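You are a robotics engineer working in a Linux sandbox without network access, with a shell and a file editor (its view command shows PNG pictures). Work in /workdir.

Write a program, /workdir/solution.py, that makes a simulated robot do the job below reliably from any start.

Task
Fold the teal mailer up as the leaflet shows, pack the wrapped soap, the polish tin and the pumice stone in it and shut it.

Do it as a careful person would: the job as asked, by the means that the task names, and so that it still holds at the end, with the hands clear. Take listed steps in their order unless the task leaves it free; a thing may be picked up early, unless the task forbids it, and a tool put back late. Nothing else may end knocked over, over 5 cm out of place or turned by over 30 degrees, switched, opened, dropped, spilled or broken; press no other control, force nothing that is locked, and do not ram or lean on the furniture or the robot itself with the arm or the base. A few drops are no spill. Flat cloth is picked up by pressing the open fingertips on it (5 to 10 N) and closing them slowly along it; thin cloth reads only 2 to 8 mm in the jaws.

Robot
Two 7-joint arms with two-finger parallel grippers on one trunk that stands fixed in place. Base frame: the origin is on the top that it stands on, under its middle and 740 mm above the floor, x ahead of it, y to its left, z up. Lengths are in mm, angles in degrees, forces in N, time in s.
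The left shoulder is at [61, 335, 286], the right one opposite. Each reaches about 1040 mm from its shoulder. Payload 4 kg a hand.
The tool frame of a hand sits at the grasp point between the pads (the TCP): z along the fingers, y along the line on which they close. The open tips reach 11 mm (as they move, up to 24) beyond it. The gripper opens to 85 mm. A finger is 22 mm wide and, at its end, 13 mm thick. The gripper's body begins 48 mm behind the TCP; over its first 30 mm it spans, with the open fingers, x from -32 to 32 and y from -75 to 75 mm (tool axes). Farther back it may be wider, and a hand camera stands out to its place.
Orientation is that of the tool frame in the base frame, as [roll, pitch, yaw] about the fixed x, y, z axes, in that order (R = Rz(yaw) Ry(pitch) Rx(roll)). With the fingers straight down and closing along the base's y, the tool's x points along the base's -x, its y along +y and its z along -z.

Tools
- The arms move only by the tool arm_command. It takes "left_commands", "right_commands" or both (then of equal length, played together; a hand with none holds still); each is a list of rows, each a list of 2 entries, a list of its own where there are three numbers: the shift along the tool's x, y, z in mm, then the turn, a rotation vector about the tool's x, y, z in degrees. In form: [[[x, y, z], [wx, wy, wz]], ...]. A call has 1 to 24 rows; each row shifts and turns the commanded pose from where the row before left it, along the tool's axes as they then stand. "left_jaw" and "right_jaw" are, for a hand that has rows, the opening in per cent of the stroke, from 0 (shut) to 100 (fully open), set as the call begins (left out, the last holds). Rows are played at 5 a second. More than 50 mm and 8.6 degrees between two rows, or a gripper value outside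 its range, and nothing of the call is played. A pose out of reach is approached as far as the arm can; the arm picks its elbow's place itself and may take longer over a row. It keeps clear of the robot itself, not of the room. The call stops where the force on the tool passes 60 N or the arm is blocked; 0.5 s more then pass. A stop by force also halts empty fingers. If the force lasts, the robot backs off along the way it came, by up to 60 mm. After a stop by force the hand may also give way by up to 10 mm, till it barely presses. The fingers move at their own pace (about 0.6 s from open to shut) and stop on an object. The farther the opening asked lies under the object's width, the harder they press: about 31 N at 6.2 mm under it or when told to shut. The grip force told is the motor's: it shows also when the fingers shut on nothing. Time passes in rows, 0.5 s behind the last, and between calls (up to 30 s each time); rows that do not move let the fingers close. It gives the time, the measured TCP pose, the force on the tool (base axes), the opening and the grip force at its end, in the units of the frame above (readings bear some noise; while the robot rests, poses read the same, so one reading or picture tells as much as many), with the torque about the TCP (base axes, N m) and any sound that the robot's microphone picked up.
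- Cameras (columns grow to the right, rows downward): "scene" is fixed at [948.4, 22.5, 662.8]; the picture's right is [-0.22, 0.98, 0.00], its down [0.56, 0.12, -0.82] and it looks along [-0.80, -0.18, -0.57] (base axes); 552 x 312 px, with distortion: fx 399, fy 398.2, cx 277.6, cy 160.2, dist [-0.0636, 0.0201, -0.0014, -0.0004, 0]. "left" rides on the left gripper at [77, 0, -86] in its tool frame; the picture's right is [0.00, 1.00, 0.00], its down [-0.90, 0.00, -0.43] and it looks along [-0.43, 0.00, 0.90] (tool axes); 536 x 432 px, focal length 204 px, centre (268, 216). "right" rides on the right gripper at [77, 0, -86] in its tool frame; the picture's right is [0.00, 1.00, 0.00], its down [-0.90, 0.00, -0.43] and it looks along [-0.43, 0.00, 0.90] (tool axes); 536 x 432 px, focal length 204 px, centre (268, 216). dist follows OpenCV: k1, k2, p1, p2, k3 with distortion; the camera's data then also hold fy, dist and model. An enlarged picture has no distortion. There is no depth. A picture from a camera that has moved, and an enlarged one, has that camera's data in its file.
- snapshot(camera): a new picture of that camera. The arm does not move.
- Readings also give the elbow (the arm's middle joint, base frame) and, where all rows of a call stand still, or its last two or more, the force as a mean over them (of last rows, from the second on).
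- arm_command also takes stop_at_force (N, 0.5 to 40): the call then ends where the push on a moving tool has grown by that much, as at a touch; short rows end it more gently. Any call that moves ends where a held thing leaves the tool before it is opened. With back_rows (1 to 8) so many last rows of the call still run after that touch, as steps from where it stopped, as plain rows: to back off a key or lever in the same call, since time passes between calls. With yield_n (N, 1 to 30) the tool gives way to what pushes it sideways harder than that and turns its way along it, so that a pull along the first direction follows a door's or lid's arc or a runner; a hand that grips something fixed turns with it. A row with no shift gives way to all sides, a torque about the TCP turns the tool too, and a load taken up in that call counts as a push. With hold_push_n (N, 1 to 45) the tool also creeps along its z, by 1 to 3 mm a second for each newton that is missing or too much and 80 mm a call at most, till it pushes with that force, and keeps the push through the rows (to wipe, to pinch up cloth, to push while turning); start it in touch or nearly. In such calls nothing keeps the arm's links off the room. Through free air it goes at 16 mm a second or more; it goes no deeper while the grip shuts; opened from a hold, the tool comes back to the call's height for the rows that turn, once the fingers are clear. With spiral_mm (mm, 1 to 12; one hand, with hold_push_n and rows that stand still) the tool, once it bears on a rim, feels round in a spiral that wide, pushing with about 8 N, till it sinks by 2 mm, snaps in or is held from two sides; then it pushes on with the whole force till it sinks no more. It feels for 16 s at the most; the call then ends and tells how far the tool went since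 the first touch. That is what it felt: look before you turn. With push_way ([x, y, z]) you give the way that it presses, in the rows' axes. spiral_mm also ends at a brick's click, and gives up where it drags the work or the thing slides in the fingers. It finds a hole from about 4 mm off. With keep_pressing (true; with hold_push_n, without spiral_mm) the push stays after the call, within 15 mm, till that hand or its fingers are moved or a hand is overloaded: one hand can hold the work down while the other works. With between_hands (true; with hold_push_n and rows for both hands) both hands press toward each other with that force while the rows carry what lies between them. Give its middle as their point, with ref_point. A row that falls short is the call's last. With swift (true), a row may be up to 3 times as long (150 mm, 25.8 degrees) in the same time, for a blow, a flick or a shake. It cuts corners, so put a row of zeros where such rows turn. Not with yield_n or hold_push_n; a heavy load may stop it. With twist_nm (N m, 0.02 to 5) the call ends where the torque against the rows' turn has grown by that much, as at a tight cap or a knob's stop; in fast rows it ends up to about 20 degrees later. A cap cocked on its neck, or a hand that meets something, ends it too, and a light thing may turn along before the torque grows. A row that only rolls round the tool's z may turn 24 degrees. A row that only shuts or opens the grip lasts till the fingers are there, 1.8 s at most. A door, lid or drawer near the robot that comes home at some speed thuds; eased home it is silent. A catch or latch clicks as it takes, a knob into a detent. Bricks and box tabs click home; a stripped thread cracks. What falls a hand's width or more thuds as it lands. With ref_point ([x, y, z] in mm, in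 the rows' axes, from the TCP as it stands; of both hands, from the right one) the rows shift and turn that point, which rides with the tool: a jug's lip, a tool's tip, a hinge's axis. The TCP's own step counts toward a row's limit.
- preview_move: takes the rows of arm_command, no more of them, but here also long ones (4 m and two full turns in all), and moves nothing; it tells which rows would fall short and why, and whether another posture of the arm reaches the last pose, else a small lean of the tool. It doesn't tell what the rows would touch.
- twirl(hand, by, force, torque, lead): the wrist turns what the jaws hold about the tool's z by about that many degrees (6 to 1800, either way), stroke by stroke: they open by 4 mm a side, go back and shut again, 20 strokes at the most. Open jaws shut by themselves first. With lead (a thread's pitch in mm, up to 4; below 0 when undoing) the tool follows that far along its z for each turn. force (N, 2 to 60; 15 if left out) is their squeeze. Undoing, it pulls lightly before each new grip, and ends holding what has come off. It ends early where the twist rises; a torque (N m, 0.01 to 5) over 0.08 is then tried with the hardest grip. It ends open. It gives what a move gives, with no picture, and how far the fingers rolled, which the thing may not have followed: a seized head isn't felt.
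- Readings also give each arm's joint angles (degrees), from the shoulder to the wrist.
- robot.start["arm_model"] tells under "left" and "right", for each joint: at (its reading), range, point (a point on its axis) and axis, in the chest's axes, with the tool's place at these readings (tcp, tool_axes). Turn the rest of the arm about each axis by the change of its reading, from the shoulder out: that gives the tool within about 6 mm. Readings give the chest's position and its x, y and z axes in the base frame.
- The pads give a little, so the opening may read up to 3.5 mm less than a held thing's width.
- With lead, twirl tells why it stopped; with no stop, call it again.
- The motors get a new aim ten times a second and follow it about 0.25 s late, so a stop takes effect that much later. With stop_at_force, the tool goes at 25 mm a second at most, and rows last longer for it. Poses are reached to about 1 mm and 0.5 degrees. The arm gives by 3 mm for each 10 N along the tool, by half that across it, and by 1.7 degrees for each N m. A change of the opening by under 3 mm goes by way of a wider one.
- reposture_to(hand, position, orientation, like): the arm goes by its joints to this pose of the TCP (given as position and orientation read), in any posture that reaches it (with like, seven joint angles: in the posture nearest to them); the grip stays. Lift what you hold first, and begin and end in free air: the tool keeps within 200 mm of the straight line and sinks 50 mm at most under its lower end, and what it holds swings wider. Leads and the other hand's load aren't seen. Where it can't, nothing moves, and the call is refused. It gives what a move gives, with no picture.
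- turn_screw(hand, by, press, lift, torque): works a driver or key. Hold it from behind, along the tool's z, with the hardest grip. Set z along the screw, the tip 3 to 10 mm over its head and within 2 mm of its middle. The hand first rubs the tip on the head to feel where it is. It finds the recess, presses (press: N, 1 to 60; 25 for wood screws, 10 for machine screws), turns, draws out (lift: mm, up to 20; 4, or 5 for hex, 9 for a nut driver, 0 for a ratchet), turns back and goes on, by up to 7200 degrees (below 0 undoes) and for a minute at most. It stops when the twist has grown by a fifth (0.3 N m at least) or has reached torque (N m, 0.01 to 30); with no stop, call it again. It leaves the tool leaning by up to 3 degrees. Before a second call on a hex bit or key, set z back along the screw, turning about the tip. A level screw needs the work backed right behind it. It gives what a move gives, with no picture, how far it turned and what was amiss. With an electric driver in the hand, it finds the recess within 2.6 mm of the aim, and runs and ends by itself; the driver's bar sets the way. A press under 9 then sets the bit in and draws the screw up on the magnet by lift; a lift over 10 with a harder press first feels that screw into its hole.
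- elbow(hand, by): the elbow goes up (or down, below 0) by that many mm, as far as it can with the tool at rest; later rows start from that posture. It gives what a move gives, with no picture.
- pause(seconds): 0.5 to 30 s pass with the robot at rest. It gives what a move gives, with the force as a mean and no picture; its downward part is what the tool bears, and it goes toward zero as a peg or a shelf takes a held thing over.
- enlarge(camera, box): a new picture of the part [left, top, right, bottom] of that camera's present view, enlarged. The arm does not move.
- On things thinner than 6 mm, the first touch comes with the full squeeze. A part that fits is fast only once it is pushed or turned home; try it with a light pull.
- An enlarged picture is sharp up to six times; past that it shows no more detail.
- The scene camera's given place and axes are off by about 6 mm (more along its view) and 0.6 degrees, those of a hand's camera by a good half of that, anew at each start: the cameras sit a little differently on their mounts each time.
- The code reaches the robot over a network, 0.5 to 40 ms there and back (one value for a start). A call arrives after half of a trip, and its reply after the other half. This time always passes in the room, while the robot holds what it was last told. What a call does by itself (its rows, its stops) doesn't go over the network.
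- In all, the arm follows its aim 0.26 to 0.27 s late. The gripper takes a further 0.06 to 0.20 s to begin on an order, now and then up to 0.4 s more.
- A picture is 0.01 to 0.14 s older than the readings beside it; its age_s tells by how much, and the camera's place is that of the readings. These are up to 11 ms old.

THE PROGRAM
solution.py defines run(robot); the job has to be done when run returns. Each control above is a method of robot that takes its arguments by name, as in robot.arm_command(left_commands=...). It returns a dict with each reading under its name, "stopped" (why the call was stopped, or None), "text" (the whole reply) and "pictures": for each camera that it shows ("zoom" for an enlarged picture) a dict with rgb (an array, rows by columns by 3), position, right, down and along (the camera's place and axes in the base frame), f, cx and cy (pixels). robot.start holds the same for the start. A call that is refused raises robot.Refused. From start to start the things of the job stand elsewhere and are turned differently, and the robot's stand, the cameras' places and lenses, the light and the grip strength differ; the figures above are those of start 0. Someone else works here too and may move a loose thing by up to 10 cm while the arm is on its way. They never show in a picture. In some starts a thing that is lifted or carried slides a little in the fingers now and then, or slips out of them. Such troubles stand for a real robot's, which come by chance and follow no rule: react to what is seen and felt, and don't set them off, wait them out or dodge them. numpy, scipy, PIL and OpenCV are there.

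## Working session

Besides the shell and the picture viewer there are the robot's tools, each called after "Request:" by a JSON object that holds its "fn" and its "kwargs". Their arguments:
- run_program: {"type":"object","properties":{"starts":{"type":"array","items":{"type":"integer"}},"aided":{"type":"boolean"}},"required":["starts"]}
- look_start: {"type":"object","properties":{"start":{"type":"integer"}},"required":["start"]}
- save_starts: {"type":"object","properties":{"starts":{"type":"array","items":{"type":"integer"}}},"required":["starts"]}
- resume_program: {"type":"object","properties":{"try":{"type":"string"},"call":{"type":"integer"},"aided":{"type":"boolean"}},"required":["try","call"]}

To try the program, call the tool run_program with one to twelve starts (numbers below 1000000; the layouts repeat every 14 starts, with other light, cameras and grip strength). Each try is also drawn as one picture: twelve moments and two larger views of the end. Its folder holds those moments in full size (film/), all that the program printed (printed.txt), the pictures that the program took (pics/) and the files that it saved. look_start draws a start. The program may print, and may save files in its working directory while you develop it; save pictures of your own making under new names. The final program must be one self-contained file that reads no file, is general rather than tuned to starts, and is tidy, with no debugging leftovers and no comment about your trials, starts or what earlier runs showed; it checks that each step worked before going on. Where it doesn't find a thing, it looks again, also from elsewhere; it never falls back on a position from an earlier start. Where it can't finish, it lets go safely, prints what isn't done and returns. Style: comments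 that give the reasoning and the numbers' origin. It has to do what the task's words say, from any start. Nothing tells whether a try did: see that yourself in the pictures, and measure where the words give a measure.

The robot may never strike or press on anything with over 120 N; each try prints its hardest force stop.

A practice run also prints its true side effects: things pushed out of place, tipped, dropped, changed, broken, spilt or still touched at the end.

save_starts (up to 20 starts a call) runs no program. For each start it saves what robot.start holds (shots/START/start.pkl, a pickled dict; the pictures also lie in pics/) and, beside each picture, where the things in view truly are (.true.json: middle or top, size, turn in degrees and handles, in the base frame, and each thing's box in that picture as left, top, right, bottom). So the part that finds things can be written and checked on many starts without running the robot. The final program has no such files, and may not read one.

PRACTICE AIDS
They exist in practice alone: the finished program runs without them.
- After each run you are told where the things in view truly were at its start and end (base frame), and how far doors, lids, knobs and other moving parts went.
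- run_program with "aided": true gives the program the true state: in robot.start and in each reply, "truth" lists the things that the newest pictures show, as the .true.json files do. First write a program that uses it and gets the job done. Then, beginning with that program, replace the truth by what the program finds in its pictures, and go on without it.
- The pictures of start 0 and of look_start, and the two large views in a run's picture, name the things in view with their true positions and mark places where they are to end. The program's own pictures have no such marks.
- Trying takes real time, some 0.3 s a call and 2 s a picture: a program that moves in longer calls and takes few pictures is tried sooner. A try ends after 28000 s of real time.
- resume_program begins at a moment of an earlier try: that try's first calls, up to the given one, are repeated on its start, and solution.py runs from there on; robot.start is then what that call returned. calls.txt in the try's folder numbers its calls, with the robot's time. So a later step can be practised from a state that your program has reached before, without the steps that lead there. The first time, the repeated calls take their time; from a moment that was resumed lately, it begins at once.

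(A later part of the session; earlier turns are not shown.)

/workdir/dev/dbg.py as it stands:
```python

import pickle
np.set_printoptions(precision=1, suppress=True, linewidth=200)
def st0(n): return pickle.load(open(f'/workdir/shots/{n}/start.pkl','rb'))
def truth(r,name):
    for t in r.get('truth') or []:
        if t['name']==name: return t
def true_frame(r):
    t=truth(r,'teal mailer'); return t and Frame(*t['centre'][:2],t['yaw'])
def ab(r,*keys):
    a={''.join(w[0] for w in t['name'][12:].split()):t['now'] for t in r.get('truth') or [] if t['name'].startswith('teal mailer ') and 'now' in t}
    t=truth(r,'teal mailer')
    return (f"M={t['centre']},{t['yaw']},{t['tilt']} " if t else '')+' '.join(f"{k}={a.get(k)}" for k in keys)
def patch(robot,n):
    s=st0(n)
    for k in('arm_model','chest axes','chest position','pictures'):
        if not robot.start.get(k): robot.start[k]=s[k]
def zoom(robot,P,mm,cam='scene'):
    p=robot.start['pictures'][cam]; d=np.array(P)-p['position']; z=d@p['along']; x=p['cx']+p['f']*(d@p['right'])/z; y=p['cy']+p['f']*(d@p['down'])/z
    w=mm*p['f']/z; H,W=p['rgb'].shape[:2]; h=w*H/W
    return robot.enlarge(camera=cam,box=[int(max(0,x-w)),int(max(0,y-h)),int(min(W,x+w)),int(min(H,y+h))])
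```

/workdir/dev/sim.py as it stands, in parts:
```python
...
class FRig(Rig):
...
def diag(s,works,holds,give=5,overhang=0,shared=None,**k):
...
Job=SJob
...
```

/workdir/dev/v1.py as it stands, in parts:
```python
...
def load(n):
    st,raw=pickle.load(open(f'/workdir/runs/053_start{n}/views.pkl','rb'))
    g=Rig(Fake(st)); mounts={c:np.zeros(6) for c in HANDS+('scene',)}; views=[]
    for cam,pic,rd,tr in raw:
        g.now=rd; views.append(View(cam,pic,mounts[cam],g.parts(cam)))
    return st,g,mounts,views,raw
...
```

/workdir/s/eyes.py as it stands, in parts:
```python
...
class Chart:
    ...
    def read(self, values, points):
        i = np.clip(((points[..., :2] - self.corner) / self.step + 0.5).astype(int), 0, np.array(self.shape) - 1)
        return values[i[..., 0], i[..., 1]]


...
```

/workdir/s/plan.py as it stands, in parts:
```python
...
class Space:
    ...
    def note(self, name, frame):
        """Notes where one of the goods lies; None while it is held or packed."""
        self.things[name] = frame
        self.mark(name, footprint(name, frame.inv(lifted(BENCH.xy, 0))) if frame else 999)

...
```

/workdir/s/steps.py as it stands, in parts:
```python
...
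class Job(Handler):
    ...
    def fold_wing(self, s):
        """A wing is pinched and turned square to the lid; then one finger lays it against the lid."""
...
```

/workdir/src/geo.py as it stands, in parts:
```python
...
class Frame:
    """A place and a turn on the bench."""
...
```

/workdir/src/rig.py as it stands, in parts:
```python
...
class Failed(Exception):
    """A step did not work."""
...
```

```bash
cd /workdir; cat s/eyes.py; cat dev/tail.py; cat b x lg
```

```text
# ------------------------------------------------------------------- seeing
class Chart:
    """A grid on the bench."""

    def __init__(self, centre, half, step):
        self.step, self.corner = step, np.array(centre[:2], float) - half
        self.shape = tuple((np.full(2, 2) * half / step + 1).astype(int))
        self.xy = np.stack(np.indices(self.shape), -1) * step + self.corner

    def read(self, values, points):
        i = np.clip(((points[..., :2] - self.corner) / self.step + 0.5).astype(int), 0, np.array(self.shape) - 1)
        return values[i[..., 0], i[..., 1]]


BENCH = Chart((250, 0), (500, 850), 4)  # all that the hands reach


def paint(mask, outlines):
    for corners in outlines:
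        if len(corners) > 2:
            cv2.fillConvexPoly(mask, cv2.convexHull(np.clip(8 * corners, -1e5, 1e5).astype(np.int32)), 1, shift=3)
    return mask


def sample(image, pixels):
    """Values at rows of pixels; 0 outside the picture."""
    return cv2.remap(image, np.float32(pixels), None, cv2.INTER_LINEAR) if len(pixels) else np.zeros(pixels.shape[:-1])


class View:
    """A picture. `mount` is how its camera sits other than told: three shifts (mm) and three turns (degrees)."""

    def __init__(self, camera, picture, mount, robot_parts):
        self.camera, self.mount = camera, mount
        self.position = np.array(picture["position"], float)
        self.axes = np.array([picture["right"], picture["down"], picture["along"]], float)
        self.f = np.array([picture["f"], picture.get("fy") or picture["f"]])
        self.centre = np.array([picture["cx"], picture["cy"]])
        self.rgb = np.array(picture["rgb"], np.float32)
        if picture.get("dist") is not None:
            lens = np.array([[self.f[0], 0, self.centre[0]], [0, self.f[1], self.centre[1]], [0, 0, 1]])
            self.rgb = cv2.undistort(self.rgb, lens, np.array(picture["dist"], float))
        r, g, b = np.moveaxis(cv2.GaussianBlur(self.rgb, (0, 0), 0.7), -1, 0)
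        # (g - r) / (g + r) is 0.2 and more on the card, also in shade, and below 0.05 on bench, floor and robot.
        self.green = g - r
        self.teal = (g - r > 0.1 * (g + r) + 2) & (abs(b - g) < 0.17 * g + 3)
        self.tint = np.dstack([np.log((r + 8) / (g + 8)), np.log((b + 8) / (g + 8))])
        robot = paint(np.zeros(g.shape, np.uint8), [self.project(p[self.depth(p) > 15]) for p in robot_parts])
        self.open = np.float32(cv2.dilate(robot, np.ones((9, 9), np.uint8)) == 0)
        self.open[[0, -1]] = self.open[:, [0, -1]] = 0
        self.vote = np.where(self.teal, 1, -self.open)

    def depth(self, points):
        return (points - self.position) @ self.axes[2]

    def project(self, points):
        d = ((points - self.position) @ self.axes.T - self.mount[:3]) @ Rotation.from_rotvec(self.mount[3:], True).as_matrix()
        return d[..., :2] / np.maximum(d[..., 2:], 1) * self.f + self.centre

    def shadow(self, corners):
        """Which pixels the panels cover."""
        return paint(np.zeros(self.teal.shape, np.uint8), np.split(self.project(np.vstack(corners)), np.cumsum([len(c) for c in corners])))

    def edges(self, rim, corners, reach):
        """Looks for the card's outline up to `reach` mm beside where the model has it.

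        Gives the rim points that should show, on which face of the card, the way out in the picture, the
        size of a pixel in mm, and the pixels where the outline is (nan where none was found)."""
        pixels, depth, covered = self.project(rim), self.depth(rim[:, 0]), np.float32(self.shadow(corners))
        out = (pixels[:, 2] - pixels[:, 0])[:, ::-1] * (1, -1)
        out /= size(out)[:, None] + 1e-9
        out *= np.where(sample(covered, pixels[:, :1] + 4 * out[:, None]) < sample(covered, pixels[:, :1] - 4 * out[:, None]), 1, -1)
        face = (((pixels[:, 1] - pixels[:, 0]) * out).sum(1) > 0).astype(int)
        at = pixels[np.arange(len(rim)), face]
        probes = at[:, None] + np.array([[-3], [2.5], [6]]) * out[:, None]
        index = np.flatnonzero((abs(sample(covered, probes) - (1, 0, 0)).sum(1) < 0.2)
                               & (sample(self.open, probes)[:, 1] > 0.9) & (depth > 40))
        at, out, pixel = at[index], out[index], depth[index] / self.f[0]
        steps = np.arange(-45, 45.1, 0.5)
        line = at[:, None] + steps[:, None] * out[:, None]
        drop = -ndimage.gaussian_filter1d(sample(self.green, line), 2, axis=1, order=1)
        teal, other_stuff = sample(self.vote, line) > 0, sample(self.vote, line) < 0
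        away = abs(steps) / np.maximum(2.5, reach / pixel)[:, None]
        score = drop * np.roll(teal, 6, 1) * np.roll(other_stuff, -6, 1) * np.maximum(0, 1 - away ** 2) ** 0.2
        peak = drop * (abs(steps - steps[score.argmax(1), None]) < 1.1)
        peak = np.maximum(0, peak - 0.8 * peak.max(1, keepdims=True)) + 1e-9
        found = at + out * (peak @ steps / peak.sum(1))[:, None]
        found[score.max(1) < 1] = np.nan
        return index, face[index], out, pixel, found


def shape_of(M, folds):
    """The card's rim points (lower face, upper face, a step along the rim) and its panels' corners, in the base frame."""
    return M.out(np.vstack(folded(RIMS, folds))), [M.out(corners) for corners in folded(CORNERS, folds)]


def search(views, centre, folds, far, turns):
    """The places within `far` mm where the card would lie on most teal, best first."""
    points, chart = card(folds)[::11], Chart(centre, far, 12)
    found = []
    for yaw in turns:
        spots = points @ rot(Z, yaw).T + lifted(chart.xy.reshape(-1, 1, 2), 0)
        score = sum(sample(view.vote, view.project(spots)).mean(1) for view in views)
        found.append((score.max(), Frame(*chart.xy.reshape(-1, 2)[score.argmax()], yaw)))
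    return [M for _, M in sorted(found, key=lambda f: -f[0])]


def fit(views, M, folds, doubt, loose=None, mounts=()):
    """Draws the model's outline onto the outline in the pictures.

    `doubt` (mm) and `loose` (degrees for each fold) say how far it may be off; `mounts` are cameras
    to calibrate, each with its tolerances. Gives place, folds and the share of the outline that fits."""
    loose = loose or {}
    first = np.concatenate([[*M.c[:2], M.yaw], [folds.get(name, 0) for name in loose], *[m for m, _ in mounts]])
    sigma = np.concatenate([[doubt, doubt, doubt / 2], list(loose.values()), *[s for _, s in mounts]])

    def take(x):
        for i, (mount, _) in enumerate(mounts):
            mount[:] = x[3 + len(loose) + 6 * i:][:6]
        return Frame(*x[:3]), {**folds, **dict(zip(loose, x[3:]))}

    def misses(rim, matches):
        return np.concatenate([((view.project(rim[i, face]) - found) * out).sum(1) * pixel
                               for view, (i, face, out, pixel, found) in zip(views, matches)])

    x = first.copy()
    for reach in np.geomspace(max(3 * doubt, 1.5 * max([0, *loose.values()]), 6), 3, 7):
        rim, corners = shape_of(*take(x))
        matches = [view.edges(rim, corners, reach) for view in views]
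        miss = misses(rim, matches)
        slopes = np.column_stack([misses(shape_of(*take(x + 0.05 * d))[0], matches) - miss for d in np.eye(len(x))]) / 0.05
        good = np.isfinite(miss)
        # Neighbouring rim points err together, so that each counts like one of 3 mm or 2 pixels.
        noise = np.hypot(3, 2 * np.concatenate([m[3] for m in matches]))[good]
        step = np.zeros(len(x))
        for _ in range(5):
            weight = 1 / noise ** 2 / (1 + ((miss[good] + slopes[good] @ step) / (reach / 2.5)) ** 2)
            weighted = slopes[good].T * weight
            step = np.linalg.solve(weighted @ slopes[good] + np.diag(sigma ** -2), (first - x) / sigma ** 2 - weighted @ miss[good])
        x += step
    return *take(x), float((abs(miss[good]) < 2.5).sum() / (len(miss) + 10))


def mismatch(views, M, folds):
    """The area (cm2, the mean of the views) where model and teal differ."""
    corners = [M.out(corners) for corners in folded(CORNERS, folds)]
    return np.mean([view.open[view.shadow(corners) != view.teal].sum() * (view.depth(M.c) / view.f[0]) ** 2 for view in views]) / 100


def likeliest(views, M, folds, states, reluctance=0):
    """The folds with that one of some changes which explains the teal best; a large change has to explain more."""
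    def cost(state):
        change = sum(abs(angle - folds.get(name, 0)) for name, angle in state.items())
        return mismatch(views, M, {**folds, **state}) + change / 100 + reluctance * bool(state)
    return {**folds, **min(states, key=cost)}


def bench_tint(views, M):
    """The colour that one camera gives the bench: the commonest one round the flat blank."""
    colours = []
    for view in views:
        beside = ndimage.distance_transform_edt(view.shadow(shape_of(M, {})[1]) == 0) * view.depth(M.c) / view.f[0]
        colours.append(view.tint[(beside > 10) & (beside < 50) & (view.vote < 0)])
    colours = np.vstack(colours)
    tint = np.median(colours, 0)
    for _ in range(3):
        tint = np.median(colours[size(colours - tint) < 0.08], 0)
    return tint


def blend(views, images, chart, z):
    """The mean of images on a level plane, the sharper ones counting more, and where any shows it with under 5 mm a pixel."""
    total, count, points = 0, 0, lifted(chart.xy, z)
    for view, image in zip(views, images):
        pixels, sharpness = view.project(points), view.position[2] * view.f[0] / ((points - view.position) ** 2).sum(2)
        weight = (sample(view.open, pixels) > 0.99) * sharpness ** 2
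        total, count = total + weight[..., None] * np.atleast_3d(sample(np.float32(image), pixels)), count + weight
    seen = count > 0.2 ** 2
    return *np.moveaxis(total, 2, 0) / np.where(seen, count, np.inf), seen


def bench_layout(views, tints, M):
    """The bench's near edge (outward normal, distance), and the cells of BENCH that are bare and that are taken."""
    # Shade leaves the bench's tint within 0.04; the neighbours' boards and the room's floor are 0.15 off.
    strange, seen = blend(views, [ramp(size(view.tint - tints[view.camera]), 0.04, 0.12) for view in views], BENCH, 0)
    blank = paint(np.zeros(BENCH.shape, np.uint8), [(c[:, :2] - BENCH.corner)[:, ::-1] / BENCH.step for c in shape_of(M, {})[1]])
    blank = ndimage.binary_dilation(blank, iterations=3)
    near = seen & ~blank & (size(BENCH.xy - M.c[:2]) < 550)
    places, gain, lines = BENCH.xy[near] - M.c[:2], strange[near] - 0.5, []
    for angle in np.arange(0, 360, 0.5):  # the longest line with bench on this side and other colours beyond
        normal = heading(angle)
        profile = np.cumsum(np.bincount(np.maximum(places @ normal[:2], 0).astype(int), gain, 400)[:400])
        step = (profile[60:] + profile[:-60] - 2 * profile[30:-30]) * (2 - normal @ M.R @ V)
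        lines.append((step.max(), normal, M.c @ normal + 30 + step.argmax()))
    _, normal, distance = max(lines, key=lambda line: line[0])
    distance -= 4  # the bench's front face has the colour of its top
    on_bench = BENCH.xy @ normal[:2] < distance - 10
    return normal, distance, on_bench & (blank | seen & (strange < 0.5)), on_bench & ~blank & (strange > 0.7)


# length, width, and the height at which a thing's colour gives its middle from any side; all are 18 mm tall
THINGS = {"wrapped soap": (88, 50, 9), "polish tin": (54, 54, 14), "pumice stone": (80, 36, 10)}


def likeness(view, name, tints):
    """How much each pixel looks like a thing: cream, blue, or speckled grey."""
    red, blue = np.moveaxis(view.tint - tints[view.camera], -1, 0)
    if name == "wrapped soap":
        return ramp(blue, -0.06, -0.14) * ramp(red + 0.2 * blue, 0.08, 0.03) * ~view.teal
    if name == "polish tin":
        return ramp(blue, 0.22, 0.34) * ramp(red, -0.1, -0.2)
    light = cv2.GaussianBlur(np.log(view.rgb.sum(2) + 30), (0, 0), 0.6)
    speckle = cv2.medianBlur(abs(light - cv2.medianBlur(light, 5)), 5)
    return ramp(speckle, 0.006, 0.018) * ramp(np.hypot(red, blue), 0.16, 0.1)


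def footprint(name, xy):
    """Distance from a thing's outline, for points in its own frame; below 0 inside."""
    length, width, _ = THINGS[name]
    if length == width:
        return size(xy[..., :2]) - width / 2
    over = abs(xy[..., :2]) - (length / 2, width / 2)
    return size(np.maximum(over, 0)) + np.minimum(over.max(-1), 0)


def find(views, tints, name, chart, above=0, allowed=None):
    """Where a thing's shape is most filled with its look and least ringed by it or by wood. Gives place and score (1 at best)."""
    looks = [likeness(view, name, tints) for view in views]
    looks = [np.dstack([look, np.maximum(look, 0.5 * ramp(view.tint[..., 1] - tints[view.camera][1], -0.06, -0.14))])
             for view, look in zip(views, looks)]
    turns = np.arange(0, 180, 10) if THINGS[name][0] > THINGS[name][1] else np.zeros(1)
    for ring_from in (4, 0):  # first the right spot, then the exact place
        like, unlike, seen = blend(views, looks, chart, THINGS[name][2] + above)
        window, best = Chart((0, 0), 64, chart.step), (-np.inf,)
        barred = 0 if allowed is None else 1.0 * ~BENCH.read(allowed, chart.xy)
        for yaw in turns:
            beside, score = footprint(name, window.xy @ rot(Z, yaw)[:2, :2]), -barred
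            inside = ramp(beside / chart.step, 0.5, -0.5)
            for image, part in ((like, inside), (-unlike, (1 - inside) * (beside > ring_from - 1) * (beside < ring_from + 14))):
                total, shown = (cv2.filter2D(np.float32(a), -1, part / part.sum(), borderType=cv2.BORDER_CONSTANT) for a in (image, seen))
                score = score + total / np.maximum(shown, 0.6)
            best = max(best, (score.max(), *chart.xy.reshape(-1, 2)[score.argmax()], yaw))
        chart, turns = Chart(best[1:3], 76, 1), best[3] + (np.arange(-8, 8.1, 1) if len(turns) > 1 else turns)
    return Frame(*best[1:]), best[0]

import time, sys, traceback, os
RESUME=globals().get('RESUME'); STOP=globals().get('STOP',99); N0=globals().get('N0')
LOG=open('log.txt','w',buffering=1)
def log(*a): print(*a,file=LOG)
def short(c): return c and ' '.join(f'{k[:3]}={v:g}' for k,v in vars(c).items() if k not in('force','thickness'))
KEY={'front':'fw','back':'bw','lid':'l','tuck':'tf'}
for s_,c_ in((1,'r'),(-1,'l')):
    for n_,k_ in(('front ear','fe'),('back ear','be'),('outer','ow'),('top','wt'),('inner','iw'),('wing','lw')): KEY[n_,s_]=c_+k_
class Tap:
    def __init__(s,robot): s.r=robot; s.n=0; s.start=robot.start; s.Refused=robot.Refused; s.T={}; s.A={}; s.job=None; s.t=0; s.pics=0; s.take(robot.start)
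    def take(s,r):
        ch=[]
        for t in r.get('truth') or []:
            s.T[t['name']]=t
            if t['name'].startswith('teal mailer ') and 'now' in t:
                k=''.join(w[0] for w in t['name'][12:].split())
                if abs(s.A.get(k,0)-t['now'])>1.5: ch.append(f"{k}={t['now']:.0f}"); s.A[k]=t['now']
        return ' '.join(ch)
    def tm(s):
        t=s.T.get('teal mailer'); M=s.job.M
        return f"dM={M.inv([*t['centre'][:2],0])[:2].round().astype(int).tolist()},{t['yaw']-M.yaw:.1f}"+(f",tilt{t['tilt']}" if t['tilt'] else '') if t and M else ''
    def __getattr__(s,name):
        f=getattr(s.r,name)
        def call(**k):
            s.n+=1
            try: r=f(**k)
            except s.Refused as e: log(s.n,name,'REFUSED',e); raise
            ch=s.take(r); s.t=r.get('time',s.t)
            fr=[x for x in traceback.extract_stack()[:-1] if x.name not in('call','move','follow','shift','jaws','<lambda>','<listcomp>','<genexpr>')][-1]
            if name in('arm_command','pause'):
                M=s.job.M or Frame(0,0,0); out=[]
                for h in HANDS:
                    if h+'_commands' in k or name=='pause':
                        R=Rotation.from_euler('xyz',r[h+'_orientation'],degrees=True).as_matrix(); w=r[h+'_width']
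                        out.append(f"{h[0].upper()}{M.inv(r[h+'_position']+R[:,2]*tip_z(np.clip(w,0,85))).round().astype(int).tolist()} F{(np.array(r[h+'_ft_force'])@M.R).round().astype(int).tolist()} w{w:.1f}".replace(', ',','))
                    elif size(np.array(r[h+'_ft_force']))>4: out.append(f"({h[0]}F{(np.array(r[h+'_ft_force'])@M.R).round().astype(int).tolist()})".replace(', ',','))
                heard=r['text'].split('heard')[1].split('\n')[0] if 'heard' in r['text'] else ''
                log(s.n,f"{s.t:.0f}s {fr.name}",*out,s.tm(),ch,heard,('STOP '+r['stopped']) if r['stopped'] else '','REACH' if 'out of reach' in r['text'] else '')
            elif name=='reposture_to' or name=='elbow' and abs(r[k['hand']+'_joint angles'][2])>12: log(s.n,name,k['hand'],np.round(r[k['hand']+'_joint angles']).astype(int).tolist(),r['stopped'] or '')
            elif name=='preview_move':
                if 'fall short' in r['text']: log(s.n,'preview',r['text'][:260].replace('\n',' '))
            elif name in('snapshot','enlarge'):
                s.pics+=1; s.job.raw.append((s.n,k['camera'],list(r['pictures'].values())[0],dict(s.job.rig.now,pictures=None,truth=None),r.get('truth')))
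            return r
        return call
_Job=Job
class Job(_Job):
    def __init__(s,rig):
        s.raw=[]; s.k=0; rig.robot.job=s; s.tap=rig.robot; super().__init__(rig)
    def choose(s,*a,**k):
        t=time.process_time(); p=super().choose(*a,**k)
        log(f'   plan {p.cost:.2f} at {p.place.row[0]} {"stay" if p.place is s.M else ""} {p.hand} [{short(p.work.choice)}] hold [{p.hold and short(p.hold.choice)}] {time.process_time()-t:.1f}s'); return p
    def look(s,*h,fn=None,**k):
        n=len(s.raw); before=(s.M.row[0],dict(s.folds),set(s.locked)); t=time.process_time()
        try: return fn() if fn else super().look(*h,**k)
        finally:
            A={''.join(w[0] for w in n[12:].split()):t['now'] for n,t in s.tap.T.items() if n.startswith('teal mailer ') and 'now' in t}
            log(f'   look#{s.tap.n} {s.M.row[0]} {s.tap.tm()} share {getattr(s,"share",0):.2f}',*[f"{KEY.get(n,n)}={a:.0f}/{A.get(KEY.get(n),np.nan):.0f}" for n,a in s.folds.items() if n not in s.locked],f'{time.process_time()-t:.1f}s')
            raw=[(a,b,dict(c,rgb=cv2.imencode('.png',np.array(c['rgb']))[1]),d,e) for a,b,c,d,e in s.raw[n:]]
            pickle.dump(dict(before=before,k=k,raw=raw,T=s.tap.T,mounts=s.mounts,tints=s.tints,after=(s.M.row[0],s.folds)),open(f'look{s.tap.n:04d}.pkl','wb')); del s.raw[:]
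    def note(s,name,frame):
        super().note(name,frame); t=s.tap.T.get(name)
        if frame and t and traceback.extract_stack()[-2].name in('spot','survey'): log('   see',name,frame.row[0],'true',t['centre'],t['yaw'])
    def save(s):
        d={k:v for k,v in vars(s).items() if k not in('rig','views','scene','raw','tap','M','things','beside','bare','near','k','load','attempted','tried','res')}
        pickle.dump((s.tap.n,d,s.M.row[0],{k:f and f.row[0] for k,f in s.things.items()},s.rig.aim,s.tap.T,s.tap.A),open(f'state{s.k:02d}.pkl','wb'))
        if not os.path.exists('world.pkl'): pickle.dump((s.beside.astype(np.float16),s.bare,s.near),open('world.pkl','wb'))
    def restore(s,d,k):
        s.tap.n,v,M,things,aim,s.tap.T,s.tap.A=pickle.load(open(f'/workdir/{d}/state{k:02d}.pkl','rb')); vars(s).update(v); s.M=Frame(*M); s.rig.aim=aim
        b,s.bare,s.near=pickle.load(open(f'/workdir/{d}/world.pkl','rb')); s.beside=np.float32(b)
        for n,r in things.items(): s.note(n,None if r is None else Frame(*r))
        s.scene.mount=s.mounts['scene']
    def complete(s,stage):
        s.g=getattr(s,'g',0)+1
        if RESUME and not getattr(s,'res',0):
            if s.g<pickle.load(open(f'/workdir/{RESUME[0]}/state{RESUME[1]:02d}.pkl','rb'))[1]['g']: return True
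            s.restore(*RESUME); s.k=RESUME[1]-1; s.res=1
        if s.g>STOP: return False
        return super().complete(stage)
    def attempt(s,step):
        s.k+=1
        if s.bare is not None: s.save()
        log(f'=== {s.k} {step.name} call {s.tap.n} t {s.tap.t:.0f} cpu {time.process_time():.0f}'); return super().attempt(step)
    def reassess(s):
        s.look(fn=super().reassess)
    def pack(s,*a):
        super().pack(*a); t=s.tap.T.get('teal mailer'); M=Frame(*t['centre'][:2],t['yaw'])
        log('   packed',*[(n[-5:],M.inv([*s.tap.T[n]['centre'][:2],0])[:2].round().tolist(),s.tap.T[n]['centre'][2:],round(s.tap.T[n]['yaw']-M.yaw)) for n in s.packed])
    def recover(s,*a):
        log('FAILED',sys.exc_info()[1]); return super().recover(*a)
_run=run
def run(robot):
    if RESUME:
        s=pickle.load(open(f'/workdir/{RESUME[0]}/start.pkl','rb'))
        for k in('arm_model','chest axes','chest position','pictures'): robot.start[k]=s[k]
    pickle.dump(robot.start,open('start.pkl','wb'))
    tap=Tap(robot)
    try: _run(tap)
    finally: print('calls',tap.n,'pics',tap.pics,'t',round(tap.t),'cpu',round(time.process_time()))
#!/bin/bash
# b [RESUME_DIR STEP [STOP]] : dev build
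cd /workdir
if [ -n "$2" ] && [ "$1" != "-" ]; then d=$(ls -d runs/$1_start* | head -1); [ -d "runs/$1" ] && d=runs/$1; echo "RESUME=('$d',$2); STOP=${3:-99}" > /tmp/cfg.py; python3 -c "
import pickle;print('$d call',pickle.load(open('$d/state%02d.pkl'%$2,'rb'))[0])"; else echo "STOP=${2:-99}" > /tmp/cfg.py; fi
./mk s/geo.py s/rig.py s/eyes.py s/plan.py s/watch.py s/handle.py s/steps.py dev/dbg.py /tmp/cfg.py dev/tail.py
#!/bin/bash
# x RUN STEP file : experiment build; file defines go(job,rig,robot)
cd /workdir
echo "RESUME=('runs/$1',$2); STOP=99" > /tmp/cfg.py
cat > /tmp/xt.py <<'F'

def _run(tap):
    job=Job(Rig(tap)); job.restore(*RESUME); job.rig.aim={h:job.rig.pose(h) for h in HANDS}; job.M=true_frame(tap.start) or job.M
    go(job,job.rig,tap)
F
./mk s/geo.py s/rig.py s/eyes.py s/plan.py s/watch.py s/handle.py s/steps.py dev/dbg.py /tmp/cfg.py dev/tail.py /tmp/xt.py $3
#!/bin/bash
# lg RUN fromstep [tostep]
awk -v a=$2 -v b=${3:-$2} '/^===/{k=$2} k>=a&&k<=b' /workdir/runs/$1/log.txt | grep -v " settle \| travel .*[0-9] *$" | sed 's/  */ /g; s/dM=//; s/, /,/g; s/; the commanded pose is now the measured one//' | cut -c1-${W:-170}
```

```bash
cd /workdir; grep -n "===\|Could" runs/063_start11/log.txt | cut -c1-170; W=170 ./lg 063_start11 15 18 | cut -c1-170 | tail -90
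```

```text
1:=== 1 find the mailer and the goods call 0 t 0 cpu 0
21:=== 2 lift the front wall call 42 t 36 cpu 4
43:=== 3 fold the front wall call 69 t 76 cpu 7
67:=== 4 raise the back wall call 100 t 124 cpu 9
97:=== 5 fold the back wall call 137 t 175 cpu 15
124:=== 6 fold the first front ear call 168 t 223 cpu 17
144:=== 7 fold the first back ear call 193 t 249 cpu 20
181:=== 8 fold the first back ear call 253 t 318 cpu 35
202:=== 9 roll the first side wall call 279 t 361 cpu 38
291:=== 10 roll the first side wall call 400 t 482 cpu 49
351:=== 11 roll the first side wall call 490 t 574 cpu 55
402:=== 12 fold the second front ear call 551 t 655 cpu 57
427:=== 13 fold the second back ear call 583 t 688 cpu 58
444:=== 14 roll the second side wall call 602 t 731 cpu 78
492:=== 15 pack the wrapped soap call 653 t 796 cpu 79
519:=== 16 pack the polish tin call 684 t 829 cpu 80
544:=== 17 pack the pumice stone call 713 t 872 cpu 81
569:=== 18 fold the first wing call 741 t 912 cpu 83
588:=== 19 fold the first wing call 780 t 949 cpu 87
610:=== 20 fold the second wing call 807 t 986 cpu 88
630:=== 21 fold the second wing call 848 t 1020 cpu 92
648:=== 22 fold the second wing call 887 t 1054 cpu 96
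667:=== 23 fold the second wing call 926 t 1088 cpu 99
=== 15 pack the wrapped soap call 653 t 796 cpu 79
 plan 0.91 at [322.9 4. 90. ] stay left [pit=0 tur=-90] hold [None] 0.0s
654 797s bear L[100,2,24] F[0,1,5] w9.4 [0,1],-0.0 
655 798s bear L[101,2,24] F[0,0,0] w9.4 [1,1],-0.0 
656 799s let_go L[100,2,27] F[0,0,1] w44.1 [-1,1],-0.0 
657 800s let_go L[100,2,86] F[0,-1,0] w44.1 [-1,1],-0.0 
 see wrapped soap [319. 324. 113.] true [321.0,319.0,9.0] -66.0
662 804s pick L[319,3,47] F[0,0,-1] w71.7 [-1,1],-0.0 
 see wrapped soap [320. 323. 114.] true [321.0,319.0,9.0] -66.0
664 806s pick L[319,2,34] F[-1,0,1] w71.7 [-1,1],-0.0 
665 807s pick L[319,2,12] F[0,1,0] w71.7 [-1,1],-0.0 
666 809s pick L[319,2,7] F[-1,0,0] w50.1 [-1,1],-0.0 
667 810s pick L[319,2,47] F[1,0,-1] w50.1 [-1,1],-0.0 
671 elbow right [25,13,49,103,-10,68,12] 
674 elbow left [58,24,12,113,-7,43,-41] 
 look#678 [321.5 3.3 90.1] [0,0],-0.1 share 0.96 bw=84/84 l=-29/-30 rlw=-13/-13 0.1s
679 819s pack L[35,5,95] F[0,0,-1] w50.1 [0,0],-0.1 
680 821s set_down L[35,5,25] F[0,-1,1] w50.1 [0,0],-0.1 
681 822s set_down L[35,5,10] F[-1,0,0] w50.1 [3,-1],-0.1 
682 824s set_down L[35,5,12] F[-1,0,0] w57.9 [9,-1],0.9 
683 827s pack L[32,5,21] F[1,1,0] w57.9 [9,-1],0.9 
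684 829s pack L[12,6,103] F[1,-1,1] w57.9 [9,-1],0.9 
 packed (' soap',[42.0,3.0],[12.0],-91)
=== 16 pack the polish tin call 684 t 829 cpu 80
 plan 2.26 at [321.5 3.3 90.1] stay right [pit=15 tur=-90] hold [None] 0.1s
687 elbow left [91,-30,161,75,9,77,55] 
688 reposture_to left [-74,29,3,74,-2,77,62] 
694 elbow right [84,56,23,56,-34,64,-119] 
 see polish tin [185. 359. 0.] true [186.0,361.0,9.0] -163.0
696 852s pick R[356,134,50] F[1,0,1] w76.1 [9,-1],0.9 
 see polish tin [186. 359. 0.] true [186.0,361.0,9.0] -163.0
698 853s pick R[355,133,38] F[1,0,0] w76.1 [9,-1],0.9 
699 855s pick R[355,134,15] F[0,-1,0] w76.1 [9,-1],0.9 
700 856s pick R[356,135,9] F[0,0,1] w52.7 [9,-1],0.9 
701 858s pick R[356,134,49] F[0,0,-1] w52.7 [9,-1],0.9 
 look#707 [322.5 11.4 90.4] [1,-1],0.6 share 0.95 bw=84/84 l=-29/-30 rlw=-13/-13 0.1s
708 863s pack R[-32,6,97] F[0,-1,-1] w52.7 [1,-1],0.6 
709 864s set_down R[-33,5,26] F[1,1,-1] w52.7 [1,-1],-0.4 
710 866s set_down R[-32,6,12] F[-1,0,-1] w52.7 [-1,-1],-0.4 
711 867s set_down R[-32,5,14] F[0,1,0] w62.3 [-6,-1],-0.4 
712 871s pack R[-29,5,25] F[0,0,0] w62.3 [-7,-1],-0.4 
713 872s pack R[-11,-6,103] F[1,0,0] w62.3 [-7,-1],-0.4 
 packed ('h tin',[-40.0,9.0],[12.0],-196) (' soap',[53.0,4.0],[12.0],-87)
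=== 17 pack the pumice stone call 713 t 872 cpu 81
 plan 0.84 at [322.5 11.4 90.4] stay right [pit=0 tur=-90] hold [None] 0.0s
717 elbow right [84,38,-22,65,14,79,136] 
 see pumice stone [ 2. 224. 60.] true [4.0,225.0,9.0] -121.0
722 887s pick R[216,318,45] F[-1,0,0] w58.2 [-7,-1],-0.4 
 see pumice stone [ 2. 223. 60.] true [4.0,225.0,9.0] -121.0
724 888s pick R[215,318,32] F[0,0,1] w58.2 [-7,-1],-0.4 
725 890s pick R[215,318,9] F[0,0,0] w58.2 [-7,-1],-0.4 
726 892s pick R[215,318,6] F[0,0,0] w36.0 [-7,-1],-0.4 
727 893s pick R[216,318,47] F[0,0,-1] w36.0 [-7,-1],-0.4 
731 elbow right [79,22,36,95,-13,68,-39] 
734 elbow right [68,29,22,106,-14,48,-39] 
 look#736 [318.1 4.4 90.1] [0,-6],-0.1 share 0.62 bw=88/84 l=-30/-30 rlw=-13/-13 0.3s
737 906s pack R[1,5,105] F[0,0,-1] w36.0 [0,-6],-0.1 
738 908s set_down R[1,6,33] F[0,-1,0] w36.0 [0,-6],-0.1 
739 909s set_down R[1,6,27] F[0,1,1] w36.0 [0,-6],-0.1 STOP stopped in row 4 (right hand): the force on the tool changed by as much as was asked; the commanded pose now l
740 911s set_down R[1,6,28] F[0,0,0] w43.8 [0,-6],-0.1 
741 912s pack R[2,6,119] F[0,0,0] w43.8 [0,-6],-0.1 
 packed ('h tin',[-40.0,9.0],[12.0],-196) ('stone',[3.0,12.0],[20.0],-92) (' soap',[53.0,4.0],[12.0],-87)
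=== 18 fold the first wing call 741 t 912 cpu 83
FAILED there is no room for it
742 915s recover R[2,6,193] F[0,0,1] w43.8 [0,-6],-0.1 
746 elbow right [31,12,38,102,-8,68,9] 
750 elbow left [32,16,-16,86,4,78,-71] 
755 elbow left [43,24,-20,86,8,71,-7] 
760 elbow left [50,17,-26,86,8,78,60] 
769 elbow right [65,17,28,86,-8,79,-60] 
 look#780 [321.8 4.7 89.7] [-1,-2],0.3 share 0.79 bw=85/84 l=-32/-30 rlw=-13/-13 3.2s
```

```bash
cd /workdir; cat dev/sim.py; W=150 ./lg 063_start11 19 20 | grep -v "elbow"
```

```text
import sys,time,traceback
src=''.join(open(f'/workdir/s/{f}.py').read() for f in ('geo','rig','eyes','plan','watch','handle','steps'))
open('/tmp/all.py','w').write(src); exec(compile(src,'/tmp/all.py','exec'))
exec(open('/workdir/dev/dbg.py').read())
VERB='-v' in sys.argv; STOP=int(([a[2:] for a in sys.argv if a[:2]=='-s']+[99])[0])
def short(c): return c and ' '.join(f'{k[:3]}={v:g}' for k,v in vars(c).items() if k not in('force','thickness'))
class FRig(Rig):
    def __init__(s,st,now):
        super().__init__(SimpleNamespace(start=st)); s.now=now; s.aim={h:Rig.pose(s,h) for h in HANDS}; s.w=dict.fromkeys(HANDS,85); s.t=0
    def pose(s,h): return s.aim[h] if hasattr(s,'aim') else Rig.pose(s,h)
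    def parts(s,c): return []
    def call(s,name,**k): s.t+=k.get('seconds',0)
    def move(s,paths,mm=45,deg=8,jaws=None,**o):
        for h,p in paths.items():
            ps=between(s.aim[h],p,mm,deg); s.t+=.2*len(ps)+.5
            sl=slack(s.shoulder[h],*stacked(ps)).min()
            if sl<-8: print('      !! slack',h,round(sl),traceback.extract_stack()[-3].name,traceback.extract_stack()[-3].lineno)
            s.aim[h]=p[-1]
        s.w.update(jaws or {}); s.heard+='click'; return True
    def width(s,h):
        if s.w[h]==0 and s.loaded==h: return THINGS[s.job.load[0]][1]
        if s.w[h]==0 and s.job.grips[h]: return s.job.grips[h].thickness
        return s.w[h] or 2
    def bear(s,h,f): return -14*Z if f==20 and not s.job.grips[h] else 0*Z
    def reaches(s,h,p): return True
    def settle(s,h): pass
    def straighten(s,h): pass
def diag(s,works,holds,give=5,overhang=0,shared=None,**k):
    rest=card(s.folds); print('folds',s.folds)
    moved = [state[size(state - rest) > 4] for state in (card({**s.folds, **folds}) for _, _, folds in works[0].frames)]
    moving, held = thinned(np.vstack(moved), 6), thinned(np.vstack([rest, *moved[:shared]]), 6)
    places,_=s.places(); places=places[:1500]
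    for o in works[:24]:
        print('W',short(o.choice),'gaps',np.array([gap(pose, hull(width)[FINGERS:], card({**s.folds, **folds})) for pose, width, folds in o.frames]).round(),'rate',s.rate(o,places).min(1).round(2),s.rate(o,s.M.row)[:,0].round(2))
    ok=[o for o in holds if gap(o.frames[-1][0], hull(o.frames[-1][1])[FINGERS:], held)>1.5]
    print('holds fitting',len(ok),'of',len(holds))
    res=[]
    for w in works[::max(1,len(works)//20)]:
        for h in ok[::max(1,len(ok)//40)]:
            res.append((min(hand_gap(pose,width,*h.frames[-1][:2]) for pose,width,_ in w.frames[:shared]),short(w.choice),short(h.choice)))
    for r in sorted(res)[::-1][:8]: print(r)
    print('card',crowding(s.card_margins(places,np.vstack([rest,moving]))).min(), dict(zip(OBSTACLES,s.card_margins(s.M.row,moving)[0].round())))
class SJob(Job):
    def __init__(s,rig):
        super().__init__(rig); rig.job=s
    def survey(s):
        s.__dict__.update(W); s.M=Frame(*M0); s.things={k:Frame(*r) for k,r in T0.items()}
    def look(s,*h,states=({},)):
        s.folds.update(states[0])
        if ('back ear',1) in states[0]: s.folds['back']=72
    def snap(s,c): pass
    def spot(s,*a): return True
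    def bite(s,*a): return 0*Z
    def choose(s,*a,**k):
        t=time.time()
        try: p=super().choose(*a,**k); s.last=p
        except Failed:
            if '-d' in sys.argv: diag(s,*a,**k); sys.exit()
            raise
        if '-D' in sys.argv and p.cost>2: diag(s,*a,**k)
        if VERB: print(f'      plan {p.cost:.2f} at {p.place.row[0]} {"stay" if p.place is s.M else ""} {p.hand} [{short(p.work.choice)}] hold [{p.hold and short(p.hold.choice)}] {time.time()-t:.1f}s')
        return p
    def bring(s,leg):
        s.notes.append(f'carry{leg.hand[0].upper()}({leg.cost:.1f})->{leg.places[-1].round().astype(int).tolist()}'); super().bring(leg)
    def set_aside(s,name,used):
        super().set_aside(name,used); s.notes.append(f'{name[-5:]}->{s.things[name].c[:2].round().astype(int).tolist()}')
    def reassess(s): pass
    def travel(s,hand,poses,width=None):
        try: return super().travel(hand,poses,width)
        except Failed:
            if '-t' in sys.argv and traceback.extract_stack()[-2].name!='go_to_best':
                rig=s.rig; partner=other(hand); w=rig.width(hand) if width is None else width
                print('NO WAY',hand,'from',rig.aim[hand][0].round(),round(bearing(rig.aim[hand][1][:,0])),'to',poses[0][0].round(),round(bearing(poses[0][1][:,0])),poses[0][1][:,2].round(2),'partner',rig.aim[partner][0].round(),rig.aim[partner][1][:,2].round(2),s.grips[partner] and short(s.grips[partner]),s.M.row[0])
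                for path in list(s.ways(hand,poses[0]))[::5][:14]:
                    ps=[rig.aim[hand]]+between(rig.aim[hand],path,30,10); p,R=stacked(ps); cb=s.M.out(card(s.folds))
                    f=lambda m:'%d(%d,%d)@%.1f'%(m.min(),m[0],m[-1],m.argmin()/len(m))
                    am=s.arm_margins(hand,p,R); mg=s.margins(skin_at(round(w))@R.transpose(0,2,1)+p[:,None])
                    print('   slack',f(am[:,0]),'mast',f(am[:,1]),list(OBSTACLES)[mg.min(0).argmin()],f(mg[:,mg.min(0).argmin()]),'arm',f(arm_gap(s.arm(hand,p,R),s.arm(partner,*rig.aim[partner]))),'card',f(np.array([gap(q,hull(w),cb) for q in ps])),'hand',f(np.array([hand_gap(q,w,rig.aim[partner],rig.width(partner)) for q in ps])))
            raise
    def complete(s,stage):
        s.g=getattr(s,'g',0)+1
        return s.g<=STOP and super().complete(stage)
    def attempt(s,step):
        s.notes=[]; s.last=None; t=time.time(); super().attempt(step)
        if s.last and (VERB or s.notes or s.last.cost>1.3): print(f'  {step.name[-22:]:22} {s.last.cost:.2f} {s.last.hand[0]} {time.time()-t:.0f}s',*s.notes)
Job=SJob
_print=print
def print(*a,**k):
    if a[0]!='Not done:': _print(*a,**k)
for n in [int(a) for a in sys.argv[1:] if a[0]!='-']:
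    st,now,W,M0,T0=pickle.load(open(f'/workdir/dev/w{n}.pkl','rb'))
    g=FRig(st,now); Rig_=Rig; Rig=lambda r:g; t=time.time(); print('== layout',n,M0.round())
    try: run(None)
    except Exception: traceback.print_exc()
    Rig=Rig_; print('  cpu',round(time.time()-t),'robot',round(g.t),flush=True)
=== 19 fold the first wing call 780 t 949 cpu 87
 plan 1.13 at [321.8 4.7 89.7] stay left [lea=8] hold [u=-100.3 v=-20 cam=-90 for=0 sid=0] 0.8s
 look#786 [324. 4. 90.] [0,0],0.0 share 0.93 bw=84/84 l=-31/-30 rlw=-12/-13 0.1s
787 960s take R[-101,-19,31] F[0,0,0] w59.4 [0,0],0.0 
788 962s take R[-101,-19,25] F[0,-1,2] w9.0 [-1,0],0.0 
789 962s bear R[-101,-19,25] F[-1,3,9] w9.0 [-1,0],0.0 
790 963s bear R[-101,-19,25] F[-1,2,12] w9.0 [-1,0],0.0 
791 964s bear R[-101,-19,25] F[-1,1,12] w9.5 [-1,0],0.0 
792 964s bear R[-101,-19,25] F[-3,5,20] w9.5 [0,0],0.0 
793 965s bear R[-101,-19,25] F[-2,1,13] w9.5 [0,0],0.0 
 look#799 [324.7 3.5 89.7] [0,0],0.3 share 0.86 bw=85/84 l=-31/-30 rlw=-12/-13 0.1s
800 973s fold_wing L[127,98,126] F[0,1,0] w75.2 (rF[-2,2,13]) [0,0],0.3 
801 975s pinch_flap L[136,62,139] F[24,9,30] w4.9 (rF[-14,-10,12]) [-6,-14],-3.7 rlw=16 bw=91 
802 978s fold_wing L[84,29,153] F[7,-1,43] w3.0 (rF[-15,-10,11]) [-6,-14],-3.7 rlw=96 l=-27 
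803 981s fold_wing L[28,79,109] F[1,-2,1] w40.2 (rF[-4,-2,12]) [-1,-1],0.3 l=-46 rlw=172 
804 983s fold_wing L[28,79,109] F[0,0,2] w40.2 R[-100,-21,25] F[-3,-1,11] w9.9 [-1,-1],0.3 
805 986s fold_wing L[91,22,208] F[0,1,0] w40.2 (rF[-2,1,11]) [0,-1],0.3 rlw=96 l=-35 
 look#807 [321.5 3.9 89.5] [0,-5],0.5 share 0.70 bw=87/91 l=-19/-35 rlw=98/96 0.1s
=== 20 fold the second wing call 807 t 986 cpu 88
FAILED there is no room for it
808 989s recover R[-101,-24,27] F[-1,0,0] w44.1 [-1,-5],0.5 lwt=78 
809 991s recover R[-102,-22,98] F[0,0,0] w44.1 [-1,-5],0.5 
 look#848 [323.8 3.6 89.8] [-1,-2],0.2 share 0.75 bw=92/91 l=-34/-35 rlw=99/95 3.2s
```

```bash
cd /workdir; ls src; grep -n "def .*wing" -A32 src/*.py | grep -v "^--" | cut -d: -f2- | cut -c1-190 | tail -60
```

```text
geo.py
plan.py
rig.py
steps.py
317:    def wing_options(self, s):
src/steps.py-318-        options = []


src/steps.py-321-                return np.array([s * u, 62 + along * cs(slope) - off * sn(slope), 62 + along * sn(slope) + off * cs(slope)])
src/steps.py-322-

src/steps.py-324-                R = tool(90 - s * (90 + angle), -o["lean"])
src/steps.py-325-                point = on_lid(92 + 38 * cs(angle), 68, 38 * sn(angle) - behind, 90 - o["lean"])
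 6 - o["lean"], ("wing", s): angle}
src/steps.py-327-

 slope - 84, ("wing", s): angle}
src/steps.py-330-            around = turned(22, 75, 14 + (28 - o["lean"]) * 1.2)
2], {})] + [turned(a) for a in (22, 40, 60, 80, 98)]
src/steps.py-332-            pushes = [pushed(90, 65, 24, 70, o["lean"], 95), pushed(70, 58, 20, 66, 5, 135), pushed(56, 50, 12, 60, 0, 160), pushed(49, 48, 4, 52, 0, 170)]
src/steps.py-333-            options.append(Option(o["hand"], (22 - o["lean"]) / 30, turns + pushes, turns=turns, pushes=pushes, o=o))
src/steps.py-334-        return options
src/steps.py-335-
336:    def fold_wing(self, work, s):
src/steps.py-337-        g, hand = self.rig, work.hand
src/steps.py-338-        keys = ["lr"[s > 0] + "lw", "l", "bw"]
src/steps.py-339-        self.come(work, 45)
1], mm=15, keys=keys)
2] * 2, mm=8, keys=keys, jaws={hand: 0})
], mm=8, deg=7, keys=keys, parts=2)
 40})
src/steps.py-344-        g.call("pause", seconds=1.5)
src/steps.py-345-        self.run(hand, [(shifted(work.pushes[2][0], self.M.R.T @ Z * up + (s * out, -ahead, 0)), 0, up) for out, ahead, up in ((5, 20, 10), (40, 45, 25), (55, 45, 80))], mm=
 98, "lid": -20})
src/steps.py-347-

src/steps.py-349-        """A point of the tuck, for a lid that stands so many degrees up from lying back."""
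src/steps.py-350-        way = slope + fold
src/steps.py-351-        return np.array([u, 63.4 + 109 * cs(slope) + radius * cs(way) + behind * sn(way), 62 + 109 * sn(slope) + radius * sn(way) - behind * cs(way)])
src/steps.py-352-

src/steps.py-354-        options = []


src/steps.py-357-                R = tool(o["camera"], slope + fold - 90, o["side"])
 slope - 84, "tuck": fold}
src/steps.py-359-            over = shifted(frame(63, 27, 85)[0], 22 * V), 85, {}
src/steps.py-360-            frames = [over] + [frame(*a) for a in ((63, 27), (50, 55), (38, 82), (28, 107))]
src/steps.py-361-            options.append(Option(o["hand"], abs(o["side"]) / 50 + abs(o["u"]) / 200, frames, frame=frame, o=o))
src/steps.py-362-        return options
src/steps.py-363-

src/steps.py-365-        g, hand = self.rig, work.hand
src/steps.py-366-        keys = ["l", "t", "tf", "bw"]
src/steps.py-367-        self.come(work, 45)
1], mm=15, keys=keys)
```

```bash
cd /workdir; cat > dev/st.py <<'F'
# offline: restore a run's state into the fake rig.  usage: exec, then job=restore(run,k)
import sys
_a=sys.argv; sys.argv=[a for a in _a if a[0]=='-']or['-x']
exec(open('/workdir/dev/sim.py').read())
sys.argv=_a
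def restore(run,k):
    d='/workdir/runs/'+run; st=pickle.load(open(d+'/start.pkl','rb')); g=FRig(st,st); s=Job(g)
    n,v,M,things,aim,T,A=pickle.load(open(f'{d}/state{k:02d}.pkl','rb')); vars(s).update(v); s.M=Frame(*M); g.aim=aim
    b,s.bare,s.near=pickle.load(open(d+'/world.pkl','rb')); s.beside=np.float32(b)
    for n,r in things.items(): s.note(n,None if r is None else Frame(*r))
    s.notes=[]; s.last=None
    return s
F
cat > /tmp/t.py <<'F'
exec(open('/workdir/dev/st.py').read())
for k,s in((18,1),(20,-1),(21,-1)):
    job=restore('063_start11',k)
    def ch(*a,**kw): diag(job,*a,**kw); raise Failed('x')
    job.choose=ch
    try: job.fold_wing(s)
    except Failed: pass
F
OMP_NUM_THREADS=1 python3 /tmp/t.py 2>&1 | grep -v "^(" | cut -c1-420
```

```text
folds {'front': 90, ('front ear', 1): 90, ('front ear', -1): 90, 'back': np.float64(87.70608317352495), ('back ear', 1): 90, ('back ear', -1): 90, 'lid': np.float64(-30.30947769473874), ('wing', 1): np.float64(-12.753036264646642), ('outer', 1): 90, ('top', 1): 81, ('inner', 1): 99, ('outer', -1): 90, ('top', -1): 81, ('inner', -1): 99}
W lea=8 gaps [30. 13.  7.  3. -1. -4. -8.  7.  5.  8. 16.] rate [0.5 0.5] [0.5 0.5]
W lea=15 gaps [30.  4.  7.  3. -1. -4. -8. -1.  5.  8. 16.] rate [0.2 0.2] [0.9 0.2]
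W lea=22 gaps [ 30.  -1.   7.   3.  -1.  -4.  -8. -11.   5.   8.  16.] rate [0. 0.] [inf  0.]
holds fitting 41 of 52
card 0.0 {'feet': np.float32(193.0), 'mast': np.float32(163.0), "mast's foot": np.float32(93.0), 'leaflets': np.float32(314.0), 'boards': np.float32(215.0), 'rods': np.float32(218.0), 'wrapped soap': np.float32(996.0), 'polish tin': np.float32(996.0), 'pumice stone': np.float32(996.0)}
folds {'front': 90, ('front ear', 1): 90, ('front ear', -1): 90, 'back': np.float64(86.61936647229074), ('back ear', 1): 90, ('back ear', -1): 90, 'lid': np.float64(-19.264126063730956), ('wing', 1): np.float64(97.82629189852102), ('outer', 1): 90, ('top', 1): 81, ('inner', 1): 99, ('outer', -1): 90, ('top', -1): 81, ('inner', -1): 99}
W lea=8 gaps [30.  1.  4.  6.  3.  0. -5.  7.  6. 12. 18.] rate [0.5 0.5] [0.5 0.5]
W lea=15 gaps [27. -3.  5.  6.  3.  0. -5.  2.  6. 12. 18.] rate [0.2 0.2] [0.2 0.6]
W lea=22 gaps [24. -2.  5.  6.  3.  0. -5. -7.  6. 12. 18.] rate [0. 0.] [ 0. inf]
holds fitting 32 of 52
card 0.0 {'feet': np.float32(204.0), 'mast': np.float32(163.0), "mast's foot": np.float32(91.0), 'leaflets': np.float32(313.0), 'boards': np.float32(223.0), 'rods': np.float32(226.0), 'wrapped soap': np.float32(996.0), 'polish tin': np.float32(996.0), 'pumice stone': np.float32(996.0)}
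folds {'front': 90, ('front ear', 1): 90, ('front ear', -1): 90, 'back': np.float64(91.78776814077617), ('back ear', 1): 90, ('back ear', -1): 90, 'lid': np.float64(-34.182237257520406), ('wing', 1): np.float64(99.1856646219695), ('outer', 1): 90, ('top', 1): 81, ('inner', 1): 99, ('outer', -1): 90, ('top', -1): 81, ('inner', -1): 99}
W lea=8 gaps [ 30.  11.   2.  -6.  -8. -11. -11.  -6.   1.   1.   3.] rate [0.5 0.5] [0.5 0.5]
W lea=15 gaps [ 30.   3.   2.  -6.  -8. -12. -12. -11.   1.   1.   3.] rate [0.2 0.2] [0.2 0.7]
W lea=22 gaps [ 29.  -1.   2.  -6.  -8. -13. -13. -12.   1.   1.   3.] rate [0. 0.] [ 0. inf]
holds fitting 29 of 52
card 0.0 {'feet': np.float32(219.0), 'mast': np.float32(183.0), "mast's foot": np.float32(106.0), 'leaflets': np.float32(337.0), 'boards': np.float32(223.0), 'rods': np.float32(226.0), 'wrapped soap': np.float32(996.0), 'polish tin': np.float32(996.0), 'pumice stone': np.float32(996.0)}
```

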